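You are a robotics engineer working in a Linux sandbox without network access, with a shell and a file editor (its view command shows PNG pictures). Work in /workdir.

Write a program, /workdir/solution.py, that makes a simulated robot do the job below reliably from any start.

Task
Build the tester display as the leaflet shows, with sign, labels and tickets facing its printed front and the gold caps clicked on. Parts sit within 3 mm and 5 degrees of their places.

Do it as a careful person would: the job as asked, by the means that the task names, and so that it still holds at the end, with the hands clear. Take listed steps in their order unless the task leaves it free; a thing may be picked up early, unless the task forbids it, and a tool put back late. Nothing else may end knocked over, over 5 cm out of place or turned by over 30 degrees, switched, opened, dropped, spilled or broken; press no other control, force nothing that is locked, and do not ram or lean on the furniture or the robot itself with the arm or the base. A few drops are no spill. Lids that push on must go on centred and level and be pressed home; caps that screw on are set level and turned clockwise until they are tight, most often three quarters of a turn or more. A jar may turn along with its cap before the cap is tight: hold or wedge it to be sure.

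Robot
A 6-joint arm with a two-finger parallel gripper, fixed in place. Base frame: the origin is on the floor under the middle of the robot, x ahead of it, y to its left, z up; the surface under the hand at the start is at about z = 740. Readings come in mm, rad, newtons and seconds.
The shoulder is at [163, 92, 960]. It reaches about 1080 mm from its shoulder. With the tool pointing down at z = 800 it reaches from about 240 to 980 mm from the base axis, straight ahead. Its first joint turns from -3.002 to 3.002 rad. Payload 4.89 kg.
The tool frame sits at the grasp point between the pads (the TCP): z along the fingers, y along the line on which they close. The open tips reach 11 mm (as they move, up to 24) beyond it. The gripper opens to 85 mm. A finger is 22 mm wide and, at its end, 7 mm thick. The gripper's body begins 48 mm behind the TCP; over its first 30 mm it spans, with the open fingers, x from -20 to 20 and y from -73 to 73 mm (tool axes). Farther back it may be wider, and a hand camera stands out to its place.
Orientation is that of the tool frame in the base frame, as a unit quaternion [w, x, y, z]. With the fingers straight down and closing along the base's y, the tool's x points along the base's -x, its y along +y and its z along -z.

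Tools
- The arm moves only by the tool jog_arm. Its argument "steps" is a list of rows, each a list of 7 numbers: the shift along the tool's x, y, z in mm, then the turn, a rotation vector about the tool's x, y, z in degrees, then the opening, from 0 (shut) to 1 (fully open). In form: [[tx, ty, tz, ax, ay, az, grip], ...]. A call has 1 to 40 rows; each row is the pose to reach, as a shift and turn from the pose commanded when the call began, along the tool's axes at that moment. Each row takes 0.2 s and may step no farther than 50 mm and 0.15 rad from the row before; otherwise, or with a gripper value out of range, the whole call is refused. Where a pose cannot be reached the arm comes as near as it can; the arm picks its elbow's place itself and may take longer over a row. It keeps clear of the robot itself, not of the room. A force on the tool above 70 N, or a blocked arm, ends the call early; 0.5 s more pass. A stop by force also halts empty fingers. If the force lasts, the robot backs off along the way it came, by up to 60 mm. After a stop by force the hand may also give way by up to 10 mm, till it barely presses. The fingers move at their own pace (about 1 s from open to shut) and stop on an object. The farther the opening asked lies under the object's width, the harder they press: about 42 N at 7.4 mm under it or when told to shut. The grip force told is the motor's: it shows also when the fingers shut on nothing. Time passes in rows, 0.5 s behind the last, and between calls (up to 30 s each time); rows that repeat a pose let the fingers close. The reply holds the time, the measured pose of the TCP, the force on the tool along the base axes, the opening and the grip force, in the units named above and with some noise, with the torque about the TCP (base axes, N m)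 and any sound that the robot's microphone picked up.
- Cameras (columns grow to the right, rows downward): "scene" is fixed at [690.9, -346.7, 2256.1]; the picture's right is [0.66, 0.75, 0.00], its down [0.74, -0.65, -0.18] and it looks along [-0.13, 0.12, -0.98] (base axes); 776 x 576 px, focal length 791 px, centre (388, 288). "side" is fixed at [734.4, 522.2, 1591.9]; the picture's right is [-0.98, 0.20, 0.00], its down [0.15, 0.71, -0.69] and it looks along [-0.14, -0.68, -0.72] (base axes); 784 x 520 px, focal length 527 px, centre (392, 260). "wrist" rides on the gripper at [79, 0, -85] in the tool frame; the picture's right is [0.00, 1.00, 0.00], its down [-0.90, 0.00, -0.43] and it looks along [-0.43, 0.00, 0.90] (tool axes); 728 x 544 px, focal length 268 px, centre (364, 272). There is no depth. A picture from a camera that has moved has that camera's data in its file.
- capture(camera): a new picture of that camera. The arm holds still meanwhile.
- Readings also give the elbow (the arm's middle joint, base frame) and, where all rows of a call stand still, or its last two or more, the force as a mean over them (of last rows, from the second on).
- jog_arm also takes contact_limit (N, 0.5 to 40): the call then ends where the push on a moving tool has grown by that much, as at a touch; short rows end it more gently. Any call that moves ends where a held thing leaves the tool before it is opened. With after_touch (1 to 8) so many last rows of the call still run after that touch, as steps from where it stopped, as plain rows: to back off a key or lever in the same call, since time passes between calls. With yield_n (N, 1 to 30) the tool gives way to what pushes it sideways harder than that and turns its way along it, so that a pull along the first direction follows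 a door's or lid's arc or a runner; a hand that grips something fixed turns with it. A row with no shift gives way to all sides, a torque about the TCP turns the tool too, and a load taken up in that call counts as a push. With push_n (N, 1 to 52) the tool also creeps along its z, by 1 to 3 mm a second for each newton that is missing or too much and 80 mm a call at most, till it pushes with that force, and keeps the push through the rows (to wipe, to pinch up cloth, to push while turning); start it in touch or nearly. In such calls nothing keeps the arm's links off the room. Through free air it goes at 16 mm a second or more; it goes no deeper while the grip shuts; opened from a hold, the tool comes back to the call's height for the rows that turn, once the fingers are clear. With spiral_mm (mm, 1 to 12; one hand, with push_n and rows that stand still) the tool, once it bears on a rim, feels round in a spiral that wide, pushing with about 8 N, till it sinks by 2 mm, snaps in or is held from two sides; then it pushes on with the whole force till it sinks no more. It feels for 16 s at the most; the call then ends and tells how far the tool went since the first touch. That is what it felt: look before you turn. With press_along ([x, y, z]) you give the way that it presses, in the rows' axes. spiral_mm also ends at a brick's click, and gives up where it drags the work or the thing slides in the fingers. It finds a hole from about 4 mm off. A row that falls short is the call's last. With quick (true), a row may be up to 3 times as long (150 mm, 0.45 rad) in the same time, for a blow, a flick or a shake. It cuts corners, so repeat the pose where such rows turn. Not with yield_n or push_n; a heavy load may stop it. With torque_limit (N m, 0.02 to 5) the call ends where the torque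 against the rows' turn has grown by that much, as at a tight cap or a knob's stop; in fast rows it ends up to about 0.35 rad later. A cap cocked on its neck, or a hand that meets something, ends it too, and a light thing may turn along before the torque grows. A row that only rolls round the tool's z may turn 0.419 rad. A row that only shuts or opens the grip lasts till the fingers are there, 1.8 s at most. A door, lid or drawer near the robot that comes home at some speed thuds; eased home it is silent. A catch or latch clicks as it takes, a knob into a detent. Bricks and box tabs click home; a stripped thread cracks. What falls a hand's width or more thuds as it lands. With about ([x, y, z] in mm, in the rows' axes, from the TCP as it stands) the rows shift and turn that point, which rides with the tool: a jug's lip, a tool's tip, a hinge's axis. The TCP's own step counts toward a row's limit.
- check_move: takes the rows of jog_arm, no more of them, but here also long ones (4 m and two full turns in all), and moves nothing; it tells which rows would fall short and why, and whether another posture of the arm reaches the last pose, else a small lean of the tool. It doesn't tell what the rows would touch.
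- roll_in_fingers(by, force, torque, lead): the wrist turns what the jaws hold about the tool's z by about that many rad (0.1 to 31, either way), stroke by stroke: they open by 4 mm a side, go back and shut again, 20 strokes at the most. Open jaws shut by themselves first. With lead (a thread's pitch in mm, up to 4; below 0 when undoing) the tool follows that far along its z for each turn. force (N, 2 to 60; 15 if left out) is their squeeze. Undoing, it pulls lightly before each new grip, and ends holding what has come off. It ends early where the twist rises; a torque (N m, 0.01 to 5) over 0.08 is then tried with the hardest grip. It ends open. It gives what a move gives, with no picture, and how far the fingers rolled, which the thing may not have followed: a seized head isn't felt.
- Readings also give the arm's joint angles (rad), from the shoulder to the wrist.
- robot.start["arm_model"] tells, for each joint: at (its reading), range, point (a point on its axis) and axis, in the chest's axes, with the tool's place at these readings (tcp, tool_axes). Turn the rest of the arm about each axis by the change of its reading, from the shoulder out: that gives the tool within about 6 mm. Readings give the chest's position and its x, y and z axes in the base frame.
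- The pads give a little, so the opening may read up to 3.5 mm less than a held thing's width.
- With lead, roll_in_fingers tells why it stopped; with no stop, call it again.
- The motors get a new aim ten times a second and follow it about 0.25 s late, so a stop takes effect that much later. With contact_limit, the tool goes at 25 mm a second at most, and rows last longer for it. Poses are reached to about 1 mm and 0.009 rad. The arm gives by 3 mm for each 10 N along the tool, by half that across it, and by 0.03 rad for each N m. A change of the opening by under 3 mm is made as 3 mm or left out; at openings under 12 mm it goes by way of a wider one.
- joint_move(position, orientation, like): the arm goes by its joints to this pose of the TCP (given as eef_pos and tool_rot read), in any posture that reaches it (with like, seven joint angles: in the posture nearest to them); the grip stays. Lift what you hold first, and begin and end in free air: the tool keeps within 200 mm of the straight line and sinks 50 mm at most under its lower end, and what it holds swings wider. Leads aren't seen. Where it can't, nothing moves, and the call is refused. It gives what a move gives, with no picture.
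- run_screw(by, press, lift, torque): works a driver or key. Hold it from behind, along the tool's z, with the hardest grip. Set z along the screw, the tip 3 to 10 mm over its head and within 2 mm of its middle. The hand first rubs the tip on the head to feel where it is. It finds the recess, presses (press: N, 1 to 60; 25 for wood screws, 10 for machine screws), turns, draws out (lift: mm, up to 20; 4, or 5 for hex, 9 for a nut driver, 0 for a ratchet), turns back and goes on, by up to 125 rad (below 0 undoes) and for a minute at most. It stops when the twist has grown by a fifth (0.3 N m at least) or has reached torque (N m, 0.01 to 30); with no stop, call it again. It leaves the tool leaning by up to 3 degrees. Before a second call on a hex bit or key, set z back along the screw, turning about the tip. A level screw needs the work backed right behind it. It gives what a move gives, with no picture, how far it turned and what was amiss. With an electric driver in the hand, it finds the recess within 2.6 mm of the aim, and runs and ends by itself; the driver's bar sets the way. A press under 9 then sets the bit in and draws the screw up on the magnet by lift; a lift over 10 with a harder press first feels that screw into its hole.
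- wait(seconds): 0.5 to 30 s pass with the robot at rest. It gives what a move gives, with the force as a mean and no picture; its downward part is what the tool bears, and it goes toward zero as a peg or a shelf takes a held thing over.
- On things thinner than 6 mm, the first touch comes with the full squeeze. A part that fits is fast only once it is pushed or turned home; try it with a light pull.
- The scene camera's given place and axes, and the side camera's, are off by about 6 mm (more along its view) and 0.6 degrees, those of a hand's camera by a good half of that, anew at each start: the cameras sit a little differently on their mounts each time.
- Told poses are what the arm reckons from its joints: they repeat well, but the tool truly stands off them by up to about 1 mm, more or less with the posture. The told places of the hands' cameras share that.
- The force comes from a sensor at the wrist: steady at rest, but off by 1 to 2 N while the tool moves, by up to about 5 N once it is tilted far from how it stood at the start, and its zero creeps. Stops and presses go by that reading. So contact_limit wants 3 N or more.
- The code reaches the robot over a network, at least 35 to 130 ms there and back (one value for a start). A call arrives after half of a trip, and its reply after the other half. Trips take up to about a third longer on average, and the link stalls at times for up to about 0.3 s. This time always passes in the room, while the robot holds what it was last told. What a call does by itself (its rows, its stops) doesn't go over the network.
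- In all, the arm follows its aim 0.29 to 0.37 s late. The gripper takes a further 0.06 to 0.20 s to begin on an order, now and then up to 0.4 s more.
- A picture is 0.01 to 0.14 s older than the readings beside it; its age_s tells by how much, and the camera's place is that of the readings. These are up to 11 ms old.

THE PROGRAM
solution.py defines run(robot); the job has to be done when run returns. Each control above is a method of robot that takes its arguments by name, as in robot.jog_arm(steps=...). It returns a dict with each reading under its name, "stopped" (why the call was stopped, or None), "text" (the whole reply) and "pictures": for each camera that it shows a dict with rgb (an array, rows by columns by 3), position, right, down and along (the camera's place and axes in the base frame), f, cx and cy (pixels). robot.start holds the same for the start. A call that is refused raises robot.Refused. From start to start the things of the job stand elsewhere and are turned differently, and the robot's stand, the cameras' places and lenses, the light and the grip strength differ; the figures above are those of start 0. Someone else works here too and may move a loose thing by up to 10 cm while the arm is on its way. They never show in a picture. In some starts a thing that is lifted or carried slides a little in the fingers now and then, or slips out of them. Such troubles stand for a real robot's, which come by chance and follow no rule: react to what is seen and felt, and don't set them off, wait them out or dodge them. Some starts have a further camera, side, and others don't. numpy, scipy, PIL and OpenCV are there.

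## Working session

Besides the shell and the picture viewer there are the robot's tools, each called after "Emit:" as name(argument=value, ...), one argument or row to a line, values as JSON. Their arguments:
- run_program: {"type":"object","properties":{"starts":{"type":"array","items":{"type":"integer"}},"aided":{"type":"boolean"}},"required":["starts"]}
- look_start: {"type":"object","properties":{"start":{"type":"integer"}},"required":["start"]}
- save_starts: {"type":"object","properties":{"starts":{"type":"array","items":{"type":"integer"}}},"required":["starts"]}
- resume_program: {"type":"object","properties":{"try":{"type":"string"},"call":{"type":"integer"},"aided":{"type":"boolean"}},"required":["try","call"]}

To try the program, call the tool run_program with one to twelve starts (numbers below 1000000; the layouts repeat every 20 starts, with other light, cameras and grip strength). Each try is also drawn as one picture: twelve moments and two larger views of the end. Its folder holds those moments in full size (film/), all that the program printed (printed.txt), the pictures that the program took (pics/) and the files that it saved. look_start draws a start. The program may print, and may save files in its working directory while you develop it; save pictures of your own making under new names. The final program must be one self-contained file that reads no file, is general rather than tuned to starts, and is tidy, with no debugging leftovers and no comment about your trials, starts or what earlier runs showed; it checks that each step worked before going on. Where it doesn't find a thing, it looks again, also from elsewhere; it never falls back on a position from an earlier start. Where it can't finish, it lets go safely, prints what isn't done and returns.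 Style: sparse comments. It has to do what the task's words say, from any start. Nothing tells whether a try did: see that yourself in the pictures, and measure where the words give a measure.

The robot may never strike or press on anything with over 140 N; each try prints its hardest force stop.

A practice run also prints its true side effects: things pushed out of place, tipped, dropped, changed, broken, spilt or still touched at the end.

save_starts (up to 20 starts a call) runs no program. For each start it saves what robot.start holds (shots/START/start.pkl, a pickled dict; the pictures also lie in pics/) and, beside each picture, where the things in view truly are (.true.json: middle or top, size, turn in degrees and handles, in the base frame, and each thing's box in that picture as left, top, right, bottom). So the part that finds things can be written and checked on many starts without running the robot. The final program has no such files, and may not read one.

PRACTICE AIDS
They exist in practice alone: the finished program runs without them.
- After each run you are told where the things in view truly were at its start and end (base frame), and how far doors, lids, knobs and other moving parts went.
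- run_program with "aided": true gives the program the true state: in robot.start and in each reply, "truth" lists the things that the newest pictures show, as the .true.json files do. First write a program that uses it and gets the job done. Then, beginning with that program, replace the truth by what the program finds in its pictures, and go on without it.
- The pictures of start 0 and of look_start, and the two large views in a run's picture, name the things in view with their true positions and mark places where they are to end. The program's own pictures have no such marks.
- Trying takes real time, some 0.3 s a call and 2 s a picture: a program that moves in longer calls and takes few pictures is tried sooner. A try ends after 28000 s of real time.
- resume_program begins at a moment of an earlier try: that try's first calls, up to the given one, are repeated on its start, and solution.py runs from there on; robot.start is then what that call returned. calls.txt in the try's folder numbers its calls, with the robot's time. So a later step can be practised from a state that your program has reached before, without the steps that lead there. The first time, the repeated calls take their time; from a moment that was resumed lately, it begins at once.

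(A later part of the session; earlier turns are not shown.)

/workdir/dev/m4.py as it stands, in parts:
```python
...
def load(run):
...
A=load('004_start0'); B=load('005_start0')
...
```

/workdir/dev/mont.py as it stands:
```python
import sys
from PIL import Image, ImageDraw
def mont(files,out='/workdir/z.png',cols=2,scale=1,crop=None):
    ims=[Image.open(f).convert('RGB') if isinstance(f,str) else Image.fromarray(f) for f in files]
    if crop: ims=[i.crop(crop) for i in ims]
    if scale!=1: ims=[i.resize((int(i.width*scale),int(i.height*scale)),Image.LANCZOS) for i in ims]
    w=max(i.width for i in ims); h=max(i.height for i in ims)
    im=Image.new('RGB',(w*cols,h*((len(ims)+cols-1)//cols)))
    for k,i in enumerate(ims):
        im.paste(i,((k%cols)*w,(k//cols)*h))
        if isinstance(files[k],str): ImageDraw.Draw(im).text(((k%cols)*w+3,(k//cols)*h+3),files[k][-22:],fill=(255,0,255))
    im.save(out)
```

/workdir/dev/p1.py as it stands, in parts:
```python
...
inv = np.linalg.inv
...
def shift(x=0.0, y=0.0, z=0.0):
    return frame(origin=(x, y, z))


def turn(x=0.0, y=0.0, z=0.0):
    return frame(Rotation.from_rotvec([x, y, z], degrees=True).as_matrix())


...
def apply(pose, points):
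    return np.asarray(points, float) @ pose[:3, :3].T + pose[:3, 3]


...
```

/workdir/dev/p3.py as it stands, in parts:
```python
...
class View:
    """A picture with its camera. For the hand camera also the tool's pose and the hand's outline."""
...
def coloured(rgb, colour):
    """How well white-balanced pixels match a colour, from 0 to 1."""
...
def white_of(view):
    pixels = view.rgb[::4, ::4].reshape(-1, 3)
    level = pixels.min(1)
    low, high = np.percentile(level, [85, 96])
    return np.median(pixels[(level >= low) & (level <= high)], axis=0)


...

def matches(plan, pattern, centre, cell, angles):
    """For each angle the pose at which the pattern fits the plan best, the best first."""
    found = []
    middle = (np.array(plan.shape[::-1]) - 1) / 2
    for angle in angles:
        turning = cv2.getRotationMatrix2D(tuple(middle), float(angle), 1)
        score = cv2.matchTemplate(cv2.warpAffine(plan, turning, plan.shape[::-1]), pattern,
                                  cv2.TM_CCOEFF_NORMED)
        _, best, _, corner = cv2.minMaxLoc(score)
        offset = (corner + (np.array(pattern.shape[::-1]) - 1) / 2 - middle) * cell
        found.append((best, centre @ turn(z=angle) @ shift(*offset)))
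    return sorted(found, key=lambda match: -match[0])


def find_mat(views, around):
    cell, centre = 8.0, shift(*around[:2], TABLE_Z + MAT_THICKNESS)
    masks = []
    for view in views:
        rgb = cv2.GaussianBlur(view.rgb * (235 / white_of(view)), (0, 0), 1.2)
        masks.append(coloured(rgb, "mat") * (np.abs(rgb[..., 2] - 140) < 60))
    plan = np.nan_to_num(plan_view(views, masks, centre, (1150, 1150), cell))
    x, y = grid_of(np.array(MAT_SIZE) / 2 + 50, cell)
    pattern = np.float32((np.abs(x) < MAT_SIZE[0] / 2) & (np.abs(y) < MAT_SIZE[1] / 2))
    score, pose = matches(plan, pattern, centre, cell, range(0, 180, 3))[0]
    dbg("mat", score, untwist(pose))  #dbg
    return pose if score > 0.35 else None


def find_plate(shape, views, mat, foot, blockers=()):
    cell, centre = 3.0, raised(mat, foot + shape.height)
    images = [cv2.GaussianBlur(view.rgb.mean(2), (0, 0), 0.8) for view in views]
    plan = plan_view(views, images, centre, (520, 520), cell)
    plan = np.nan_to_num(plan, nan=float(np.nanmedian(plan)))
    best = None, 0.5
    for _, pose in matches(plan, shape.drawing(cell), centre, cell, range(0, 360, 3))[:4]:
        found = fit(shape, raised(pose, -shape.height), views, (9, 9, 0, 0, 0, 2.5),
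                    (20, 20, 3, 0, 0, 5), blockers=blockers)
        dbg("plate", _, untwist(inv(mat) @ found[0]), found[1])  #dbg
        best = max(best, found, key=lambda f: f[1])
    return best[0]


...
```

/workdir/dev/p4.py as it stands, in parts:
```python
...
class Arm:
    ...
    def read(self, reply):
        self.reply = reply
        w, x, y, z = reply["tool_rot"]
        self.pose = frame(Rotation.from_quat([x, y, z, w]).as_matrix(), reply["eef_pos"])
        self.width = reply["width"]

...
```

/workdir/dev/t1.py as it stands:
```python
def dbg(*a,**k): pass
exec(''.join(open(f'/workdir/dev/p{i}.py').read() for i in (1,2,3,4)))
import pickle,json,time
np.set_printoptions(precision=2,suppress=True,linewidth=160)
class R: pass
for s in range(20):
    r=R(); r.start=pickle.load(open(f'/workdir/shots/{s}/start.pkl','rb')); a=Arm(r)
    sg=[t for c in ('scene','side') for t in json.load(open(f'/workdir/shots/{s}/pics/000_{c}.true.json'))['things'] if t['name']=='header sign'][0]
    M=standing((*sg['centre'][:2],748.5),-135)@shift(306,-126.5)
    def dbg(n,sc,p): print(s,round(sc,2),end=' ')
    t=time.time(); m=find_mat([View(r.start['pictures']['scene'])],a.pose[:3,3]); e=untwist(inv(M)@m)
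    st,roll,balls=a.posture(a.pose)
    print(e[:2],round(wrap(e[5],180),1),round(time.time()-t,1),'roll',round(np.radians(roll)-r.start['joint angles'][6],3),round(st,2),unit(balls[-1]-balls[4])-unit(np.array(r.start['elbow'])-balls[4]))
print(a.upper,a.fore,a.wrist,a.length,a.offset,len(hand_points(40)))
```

View /workdir/start0/pics/000_scene.png

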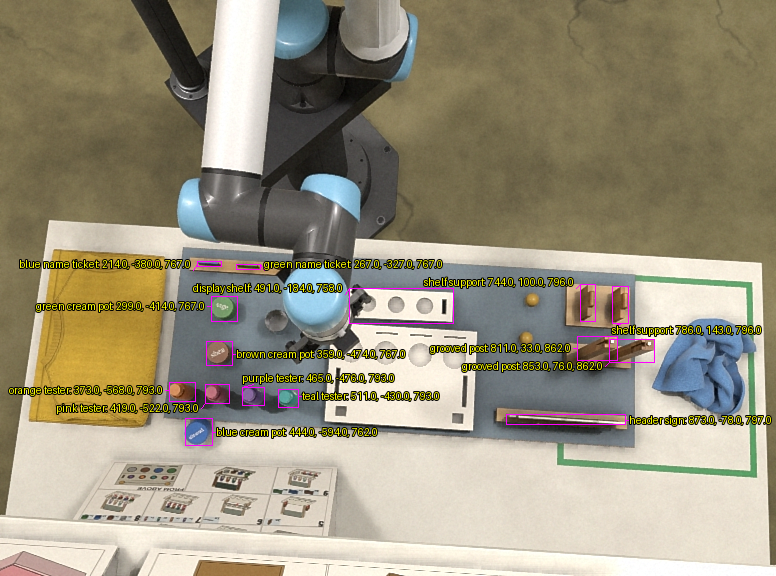

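View /workdir/start0/pics/000_wrist.png

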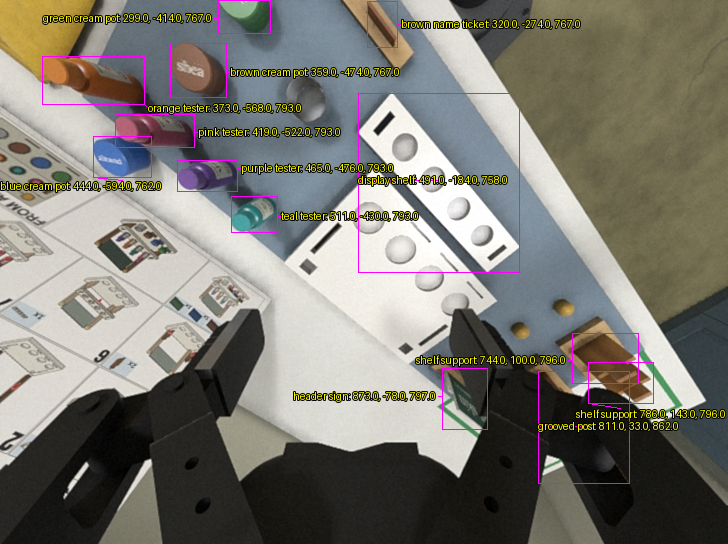

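```bash
cd /workdir; cat dev/x4.py; cat dev/m4.py; ls runs runs/004_start0 runs/004_start0/pics; python3 -c "
import json
t=json.load(open('shots/0/pics/000_scene.true.json'))
for x in t['things']: print(x)
print([k for k in t])
"
```

```text
import sys; sys.path.insert(0,'/workdir/dev')
from x1 import *
def run(robot):
    a=A(robot); Z=np.array([0,0,1.])
    a.go([505,-296,1150],a.R); a.go([650,150,1150],down(-45))
    c=np.array([734.4,522.2,1591.9])
    T=np.array([640,250,1200.]); mid=T+[0,-60,60]
    d=mid-c; d/=np.linalg.norm(d); z=-Z-d*(-Z@d); z/=np.linalg.norm(z)
    y=-d; Ra=np.array([np.cross(y,z),y,z]).T
    a.go(T,Ra); a.snap('side'); a.snap('wrist')
    a.go(T,Ra@Rot.from_euler('z',90,degrees=True).as_matrix())
    for w in (0,30,55,85):
        a.g=w/85; a.last=robot.jog_arm(steps=[[0,0,0,0,0,0,a.g]]); a.snap('side')
    pickle.dump(a.log,open('log.pkl','wb'))
exec(open('/workdir/dev/p1.py').read()+open('/workdir/dev/p3.py').read())
import pickle,sys
sys.path.insert(0,'/workdir/dev')
from mont import mont
np.set_printoptions(precision=2,suppress=True,linewidth=160)
x=pickle.load(open('dev/x0.pkl','rb')); cal=twist([x[f'c{i}'] for i in range(6)])
def load(run):
    out=[]
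    for r,c in pickle.load(open(f'runs/{run}/log.pkl','rb')):
        v=View(list(c['pictures'].values())[0]); v.camera=v.told@cal
        w,a,b,c_=r['tool_rot']; v.tool=frame(Rotation.from_quat([a,b,c_,w]).as_matrix(),r['eef_pos']); h=r['width']/2
        tip=24.3-.94*(57.15-np.sqrt(57.15**2-(h-4.9)**2))
        v.blockers=[s.at(v.tool,1) for k in(-1,1) for s in (Solid((-11,k*h,tip-38),(11,k*(h+13),tip)),Solid((-20,k*h,-80),(20,k*70,tip-36)))]+[Solid((-22,-45,-100),(22,45,-48)).at(v.tool)]
        out.append(v)
    return out
A=load('004_start0'); B=load('005_start0')
M=standing((873,-78,0),-135)
def overlay(v,shape,pose,size=70,s=3,**h):
    t=Trace(v,shape,pose,1,**h); c=np.median(t.pixels,0).astype(int) if len(t.pixels) else np.array([364,272]); c=np.clip(c,size,[728-size,544-size])
    a=cv2.resize(np.clip(v.rgb,0,255).astype(np.uint8)[c[1]-size:c[1]+size,c[0]-size:c[0]+size],None,fx=s,fy=s,interpolation=cv2.INTER_CUBIC)
    for p in ((t.pixels-c+size+.5)*s-.5).round().astype(int): cv2.circle(a,tuple(map(int,p)),0,(255,0,0),-1)
    return a
def dims(name,make,d0,pose,views,loose=(9,9,0,0,0,0),span=(8,8,0,0,0,0),show=None,**h):
    d=np.array(d0,float); pose,q=fit(make(*d),pose,views,span,loose,**h)
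    for it in range(6):
        reach=2.5 if it<3 else 1.3
        T=[Trace(v,make(*d),pose,4,**h) for v in views]; J=[];O=[];S=[]
        for t in T:
            if not len(t.points): continue
            cols=[]
            for k in range(len(d)):
                e=d.copy(); e[k]+=.01; P=make(*e).outline(apply(inv(pose),t.view.camera[:3,3]))[0]
                nn=P[((t.points[:,None]-P[None])**2).sum(2).argmin(1)]
                cols.append(np.clip(((t.view.project(apply(pose,nn))-t.pixels)*t.normals).sum(1)/.01,-5,5))
            J.append(np.c_[t.jacobian(pose,pose),np.array(cols).T]); o,s=t.nearest(reach); O.append(o); S.append(s)
        J=np.vstack(J);O=np.hstack(O);S=np.hstack(S); st=np.zeros(J.shape[1]); K=np.diag(np.r_[1/np.maximum(loose,1e-4)**2,np.ones(len(d))*.3])
        for _ in range(5):
            w=S**2/(1+(3*(O-J@st)/reach)**2); st=np.linalg.solve(J.T*w@J+K,J.T*w@O)
        pose=pose@twist(st[:6]); d+=st[6:]
    print(name,'dims',d,'pose',untwist(inv(M)@pose),'share',[round(fit(make(*d),pose,[v],[0]*6,[0]*6,**h)[1],2) for v in views])
    return [overlay(v,make(*d),pose,**h) for v in (show or views)[:4]]
def post(H,pr,pt,gx,gm): 
    e=prism([(-10,-9,H/2),(10,-9,H/2),(10,9,H/2),(-10,9,H/2)],(0,0,H/2)); e=e[~((e[:,0]>9.9)&(abs(e[:,1])<gm)&(e[:,2]>H-.1))]
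    return Shape([block(20,18,0,H),drum(pr,H,pt)],[e,line((10,-gm,H),(gx,-gm,H),UP,spacing=.8),line((10,gm,H),(gx,gm,H),UP,spacing=.8),line((gx,-gm,H),(gx,gm,H),UP,spacing=.8)])
def support(sh,top,tw,w,t): return Shape([block(t,w,0,sh),block(t,tw,sh,top)],[prism([(0,-w/2,0),(0,w/2,0),(0,w/2,sh),(0,tw/2,sh),(0,tw/2,top),(0,-tw/2,top),(0,-tw/2,sh),(0,-w/2,sh)],(t/2,0,0))])
def sign(W,th,w,H,gw,gt): return Shape([block(W,3,0,th),block(w,3,th,H)],[prism([(-W/2,0,0),(W/2,0,0),(W/2,0,th),(w/2,0,th),(w/2,0,H),(-w/2,0,H),(-w/2,0,th),(-W/2,0,th)],(0,1.5,0)),line((-gw/2,-1.5,1),(-gw/2,-1.5,th),(0,-1,0)),line((gw/2,-1.5,1),(gw/2,-1.5,th),(0,-1,0))])
def pot(r,h): return Shape([drum(r,0,h)],[circle(r,h),circle(r,0,face=-UP)])
def cup(r,h,ri): return Shape([drum(r,0,h)],[circle(r,h),circle(r,0,face=-UP)])
def tester(r,s,rc,h): return Shape([drum(r,3,s),drum(rc,s+8,h)],[circle(rc,h)])
def cap(r,h,top):
    a=np.radians([25,45,65]); return Shape([drum(r,0,h)],[circle(r,0,face=-UP),circle(r,h,face=-UP)])
def ticket(w,h,t): return Shape([block(w,t,0,h)],[prism([(-w/2,0,0),(w/2,0,0),(w/2,0,h),(-w/2,0,h)],(0,t/2,0))])
if __name__=='__main__':
    o=[]
    o+=dims('post',post,(210,3,219,4,3.5),M@shift(-34.5,-122.5,752.6),[A[17],A[25],A[15],A[16],A[14],A[18],B[17]],loose=(9,9,0,1,1,1),floor=772)
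    o+=dims('support',support,(68,86,28,58,8),M@shift(-35,-217.5,752.6),[A[19],A[20],A[21],A[14],A[15],A[17]],loose=(9,9,0,1,1,1),floor=765)
    o+=dims('sign',sign,(206,58,184,88,180,88),M@shift(0,-2,752.6)@turn(x=-3),[A[23],A[24],A[25],A[20],A[21],A[14]],loose=(9,9,0,3,1,1),floor=767)
    o+=dims('ticket',ticket,(40,28,3),M@shift(605,-252,752.6),[A[10],A[11],B[13],B[14],A[8]],loose=(9,9,0,3,1,1),floor=760)
    mont(o,'z.png',cols=4); o=[]
    o+=dims('pot',pot,(21.5,36),M@shift(643,-168,748.6),[A[8],A[10],B[12],B[14],B[13],B[11]])
    o+=dims('tester',tester,(15,66,10.5,88),M@shift(570,-7,748.6),[A[9],A[8],B[8],B[11],B[12]])
    o+=dims('cup',cup,(21.5,50,20),M@shift(531,-150,748.6),[A[8],B[12],B[11],A[0],A[6]],span=(20,20,0,0,0,0))
    o+=dims('cap',cap,(12,12,22),M@shift(62,-215,748.6),[A[12],A[13],B[15],A[21],A[20],A[19]],span=(20,20,0,0,0,0))
    mont(o,'z1.png',cols=4)
runs:
002_start9
003_start0
004_start0
005_start0
006_start0
007_start0

runs/004_start0:
calls.txt
film
film.png
log.pkl
out.txt
pics
printed.txt
solution.py

runs/004_start0/pics:
000_scene.json
000_scene.png
000_side.json
000_side.png
000_wrist.json
000_wrist.png
003_wrist.json
003_wrist.png
005_wrist.json
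005_wrist.png
008_wrist.json
008_wrist.png
010_wrist.json
010_wrist.png
013_wrist.json
013_wrist.png
015_wrist.json
015_wrist.png
017_wrist.json
017_wrist.png
020_wrist.json
020_wrist.png
022_wrist.json
022_wrist.png
025_wrist.json
025_wrist.png
027_wrist.json
027_wrist.png
029_wrist.json
029_wrist.png
032_wrist.json
032_wrist.png
034_wrist.json
034_wrist.png
036_wrist.json
036_wrist.png
038_wrist.json
038_wrist.png
041_wrist.json
041_wrist.png
044_wrist.json
044_wrist.png
046_wrist.json
046_wrist.png
048_wrist.json
048_wrist.png
051_wrist.json
051_wrist.png
053_wrist.json
053_wrist.png
055_wrist.json
055_wrist.png
058_wrist.json
058_wrist.png
060_wrist.json
060_wrist.png
063_wrist.json
063_wrist.png
{'name': 'shelf support', 'centre': [786.0, 143.0, 796.0], 'size': [8.0, 58.0, 86.0], 'yaw': -135.0, 'tilt': 0, 'foot_top_z': [753.0, 839.0], 'box': [612, 286, 628, 323]}
{'name': 'grooved post', 'centre': [853.0, 76.0, 862.0], 'size': [20.0, 18.0, 219.0], 'yaw': -135.0, 'tilt': 0, 'foot_top_z': [753.0, 972.0], 'box': [609, 339, 654, 362]}
{'name': 'shelf support', 'centre': [744.0, 100.0, 796.0], 'size': [8.0, 58.0, 86.0], 'yaw': -135.0, 'tilt': 0, 'foot_top_z': [753.0, 839.0], 'box': [580, 284, 595, 321]}
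{'name': 'grooved post', 'centre': [811.0, 33.0, 862.0], 'size': [20.0, 18.0, 219.0], 'yaw': -135.0, 'tilt': 0, 'foot_top_z': [753.0, 972.0], 'box': [577, 336, 617, 360]}
{'name': 'display shelf', 'centre': [491.0, -184.0, 758.0], 'size': [268.0, 56.0, 18.0], 'yaw': -134.0, 'tilt': 0, 'foot_top_z': [749.0, 767.0], 'box': [349, 288, 453, 323]}
{'name': 'header sign', 'centre': [873.0, -78.0, 797.0], 'size': [206.0, 3.0, 88.0], 'yaw': -135.0, 'tilt': 3, 'foot_top_z': [753.0, 841.0], 'box': [506, 414, 625, 424]}
{'name': 'pink tester', 'centre': [419.0, -522.0, 793.0], 'size': [30.0, 30.0, 88.0], 'yaw': -127.0, 'tilt': 0, 'foot_top_z': [749.0, 837.0], 'box': [205, 384, 229, 403]}
{'name': 'teal tester', 'centre': [511.0, -430.0, 793.0], 'size': [30.0, 30.0, 88.0], 'yaw': -147.0, 'tilt': 0, 'foot_top_z': [749.0, 837.0], 'box': [278, 389, 298, 407]}
{'name': 'orange tester', 'centre': [373.0, -568.0, 793.0], 'size': [30.0, 30.0, 88.0], 'yaw': -120.0, 'tilt': 0, 'foot_top_z': [749.0, 837.0], 'box': [169, 382, 195, 401]}
{'name': 'purple tester', 'centre': [465.0, -476.0, 793.0], 'size': [30.0, 30.0, 88.0], 'yaw': -141.0, 'tilt': 0, 'foot_top_z': [749.0, 837.0], 'box': [242, 387, 264, 405]}
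{'name': 'green cream pot', 'centre': [299.0, -414.0, 767.0], 'size': [43.0, 43.0, 36.0], 'yaw': 32.0, 'tilt': 0, 'foot_top_z': [749.0, 785.0], 'box': [211, 296, 237, 321]}
{'name': 'green name ticket', 'centre': [267.0, -327.0, 767.0], 'size': [40.0, 3.0, 28.0], 'yaw': -135.0, 'tilt': 0, 'foot_top_z': [753.0, 781.0], 'box': [236, 264, 260, 269]}
{'name': 'blue cream pot', 'centre': [444.0, -594.0, 762.0], 'size': [43.0, 43.0, 36.0], 'yaw': 81.0, 'tilt': 15, 'foot_top_z': [737.0, 788.0], 'box': [185, 418, 212, 445]}
{'name': 'blue name ticket', 'centre': [214.0, -380.0, 767.0], 'size': [40.0, 3.0, 28.0], 'yaw': -135.0, 'tilt': 0, 'foot_top_z': [753.0, 781.0], 'box': [197, 261, 221, 266]}
{'name': 'brown cream pot', 'centre': [359.0, -474.0, 767.0], 'size': [43.0, 43.0, 36.0], 'yaw': 76.0, 'tilt': 0, 'foot_top_z': [749.0, 785.0], 'box': [206, 341, 232, 365]}
{'name': 'brown name ticket', 'centre': [320.0, -274.0, 767.0], 'size': [40.0, 3.0, 28.0], 'yaw': -135.0, 'tilt': 0, 'foot_top_z': [753.0, 781.0]}
['time_s', 'things']
```

```bash
cd /workdir; cat > dev/t2.py <<'E'
def dbg(*a,**k): pass
exec(''.join(open(f'/workdir/dev/p{i}.py').read() for i in (1,2,3,4)))
import pickle,sys
sys.path.insert(0,'dev')
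from mont import mont
o=[]
for s in range(0,20,2):
    st=pickle.load(open(f'/workdir/shots/{s}/start.pkl','rb'))
    view=View(st['pictures']['scene'])
    rgb = cv2.GaussianBlur(view.rgb * (235 / white_of(view)), (0, 0), 1.2)
    m=coloured(rgb, "mat") * (np.abs(rgb[..., 2] - 140) < 60)
    o+=[np.clip(rgb,0,255).astype(np.uint8),(np.dstack([m]*3)*255).astype(np.uint8)]
mont(o,'z.png',cols=4,scale=.45)
E
python3 dev/t2.py
```

```text
(no output)
```

View /workdir/z.png

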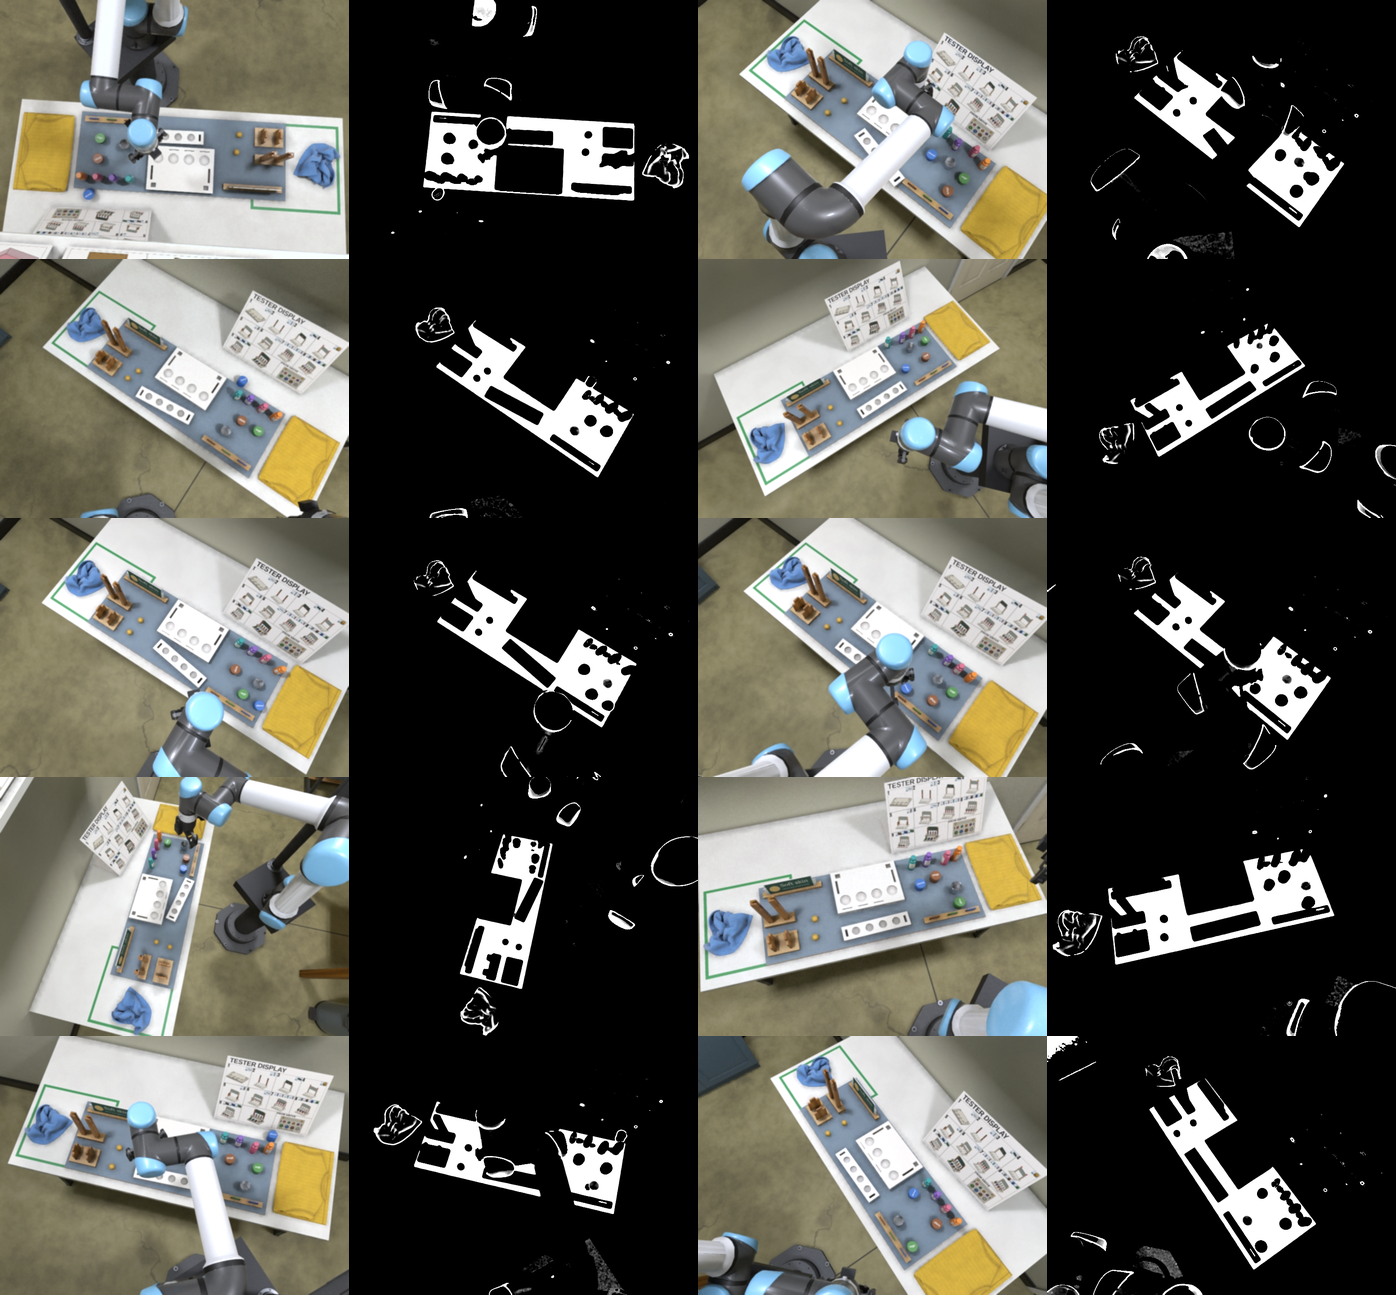

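```bash
cd /workdir; python3 - <<'E'
s=open('dev/p3.py').read()
old=s[s.index("def matches("):s.index("def find_mat(")]
new='''def matches(plan, pattern, centre, cell, angles, contrast):
    """For each angle the pose at which the pattern fits the plan best, the best first."""
    found = []
    middle = (np.array(plan.shape[::-1]) - 1) / 2
    pattern = np.float32((pattern - pattern.mean()) / pattern.std() / pattern.size)
    rows, columns = pattern.shape
    for angle in angles:
        turning = cv2.getRotationMatrix2D(tuple(middle), float(angle), 1)
        turned = cv2.warpAffine(plan, turning, plan.shape[::-1], borderMode=cv2.BORDER_REPLICATE)
        mean, square = (cv2.blur(a, (columns, rows), anchor=(0, 0))[:1 - rows, :1 - columns]
                        for a in (turned, turned ** 2))
        score = cv2.matchTemplate(turned, pattern, cv2.TM_CCORR)
        _, best, _, corner = cv2.minMaxLoc(score / np.sqrt(np.abs(square - mean ** 2) + contrast ** 2))
        offset = (corner + (np.array([columns, rows]) - 1) / 2 - middle) * cell
        found.append((best, centre @ turn(z=angle) @ shift(*offset)))
    return sorted(found, key=lambda match: -match[0])


'''
s=s.replace(old,new)
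s=s.replace("range(0, 180, 3))[0]","range(0, 180, 3), 0.3)[0]").replace("range(0, 360, 3))[:4]","range(0, 360, 3), 12)[:4]")
s=s.replace("return pose if score > 0.35 else None","return pose if score > 0.25 else None")
open('dev/p3.py','w').write(s)
E
sed -i 's/,.roll.,.*$/)/' dev/t1.py; python3 dev/t1.py
```

```text
0 0.35 [-3.83 23.34] 3.0 0.2
1 0.43 [-11.7  -10.15] 0.0 0.2
2 0.41 [ 0.04 -8.96] 0.0 0.2
3 0.38 [-16.27   1.85] 0.0 0.2
4 0.44 [ -0.16 -10.71] 0.0 0.2
5 0.42 [14.75 -8.55] 0.0 0.2
6 0.43 [  0.41 -30.32] 0.0 0.2
7 0.39 [ -5.07 -10.93] 3.0 0.2
8 0.43 [-9.65  6.95] 0.0 0.1
9 0.42 [-1.59  1.67] 0.0 0.1
10 0.39 [-2.85  7.14] 0.0 0.1
11 0.35 [  9.22 -10.34] 0.0 0.2
12 0.38 [ 6.49 -2.12] 0.0 0.2
13 0.39 [-20.05   8.79] 0.0 0.2
14 0.43 [-4.22 -0.6 ] 0.0 0.2
15 0.42 [-13.61  -3.86] 0.0 0.2
16 0.34 [-16.25  10.12] 0.0 0.2
17 0.42 [-13.83  -7.82] 0.0 0.2
18 0.44 [-0.3   1.32] 0.0 0.2
19 0.43 [ -6.16 -10.05] 0.0 0.2
424.9480851973832 392.0260652827692 99.91548000000002 242.03688999999997 134.0517898785552 2312
```

```bash
cd /workdir; python3 - <<'E'
exec(open('dev/m4.py').read().split("def overlay")[0])
for n,L in (('A',A),('B',B)):
    print(n,[ (i,)+tuple(np.round(apply(inv(M),v.tool[:3,3])).astype(int).tolist()) for i,v in enumerate(L)])
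mont([np.clip(v.rgb,0,255).astype(np.uint8) for v in (A[8],A[10],A[11],B[12],A[14],A[23])],'z.png',cols=2,scale=.9)
E
```

```text
A [(0, 300, -130, 1000), (1, 300, -100, 900), (2, 300, -100, 830), (3, 300, -100, 830), (4, 300, -100, 830), (5, 301, -100, 830), (6, 301, -231, 830), (7, 300, -230, 830), (8, 571, -120, 900), (9, 570, -50, 860), (10, 600, -200, 830), (11, 600, -260, 810), (12, 100, -170, 830), (13, 100, -170, 800), (14, 100, -170, 1000), (15, -65, -120, 1010), (16, -65, -120, 1010), (17, -65, -120, 1010), (18, -65, -220, 1009), (19, -65, -230, 880), (20, -65, -230, 880), (21, 40, -229, 880), (22, 40, -230, 1020), (23, 60, -20, 900), (24, 60, -20, 900), (25, 60, -19, 1020)]
B [(0, 300, -100, 900), (1, 300, -100, 900), (2, 300, -100, 900), (3, 300, -100, 900), (4, 300, -100, 900), (5, 300, -100, 900), (6, 300, -100, 900), (7, 300, -100, 900), (8, 668, 20, 900), (9, 668, 62, 880), (10, 668, 62, 880), (11, 620, -30, 900), (12, 535, -110, 840), (13, 601, -190, 830), (14, 600, -252, 830), (15, 80, -160, 790), (16, 80, -200, 800), (17, -35, -122, 1000), (18, -34, -122, 955), (19, -34, -122, 955), (20, -34, -122, 1010), (21, 100, -122, 1010), (22, 100, -122, 1010), (23, 199, 5, 1020), (24, 199, 5, 990)]
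```

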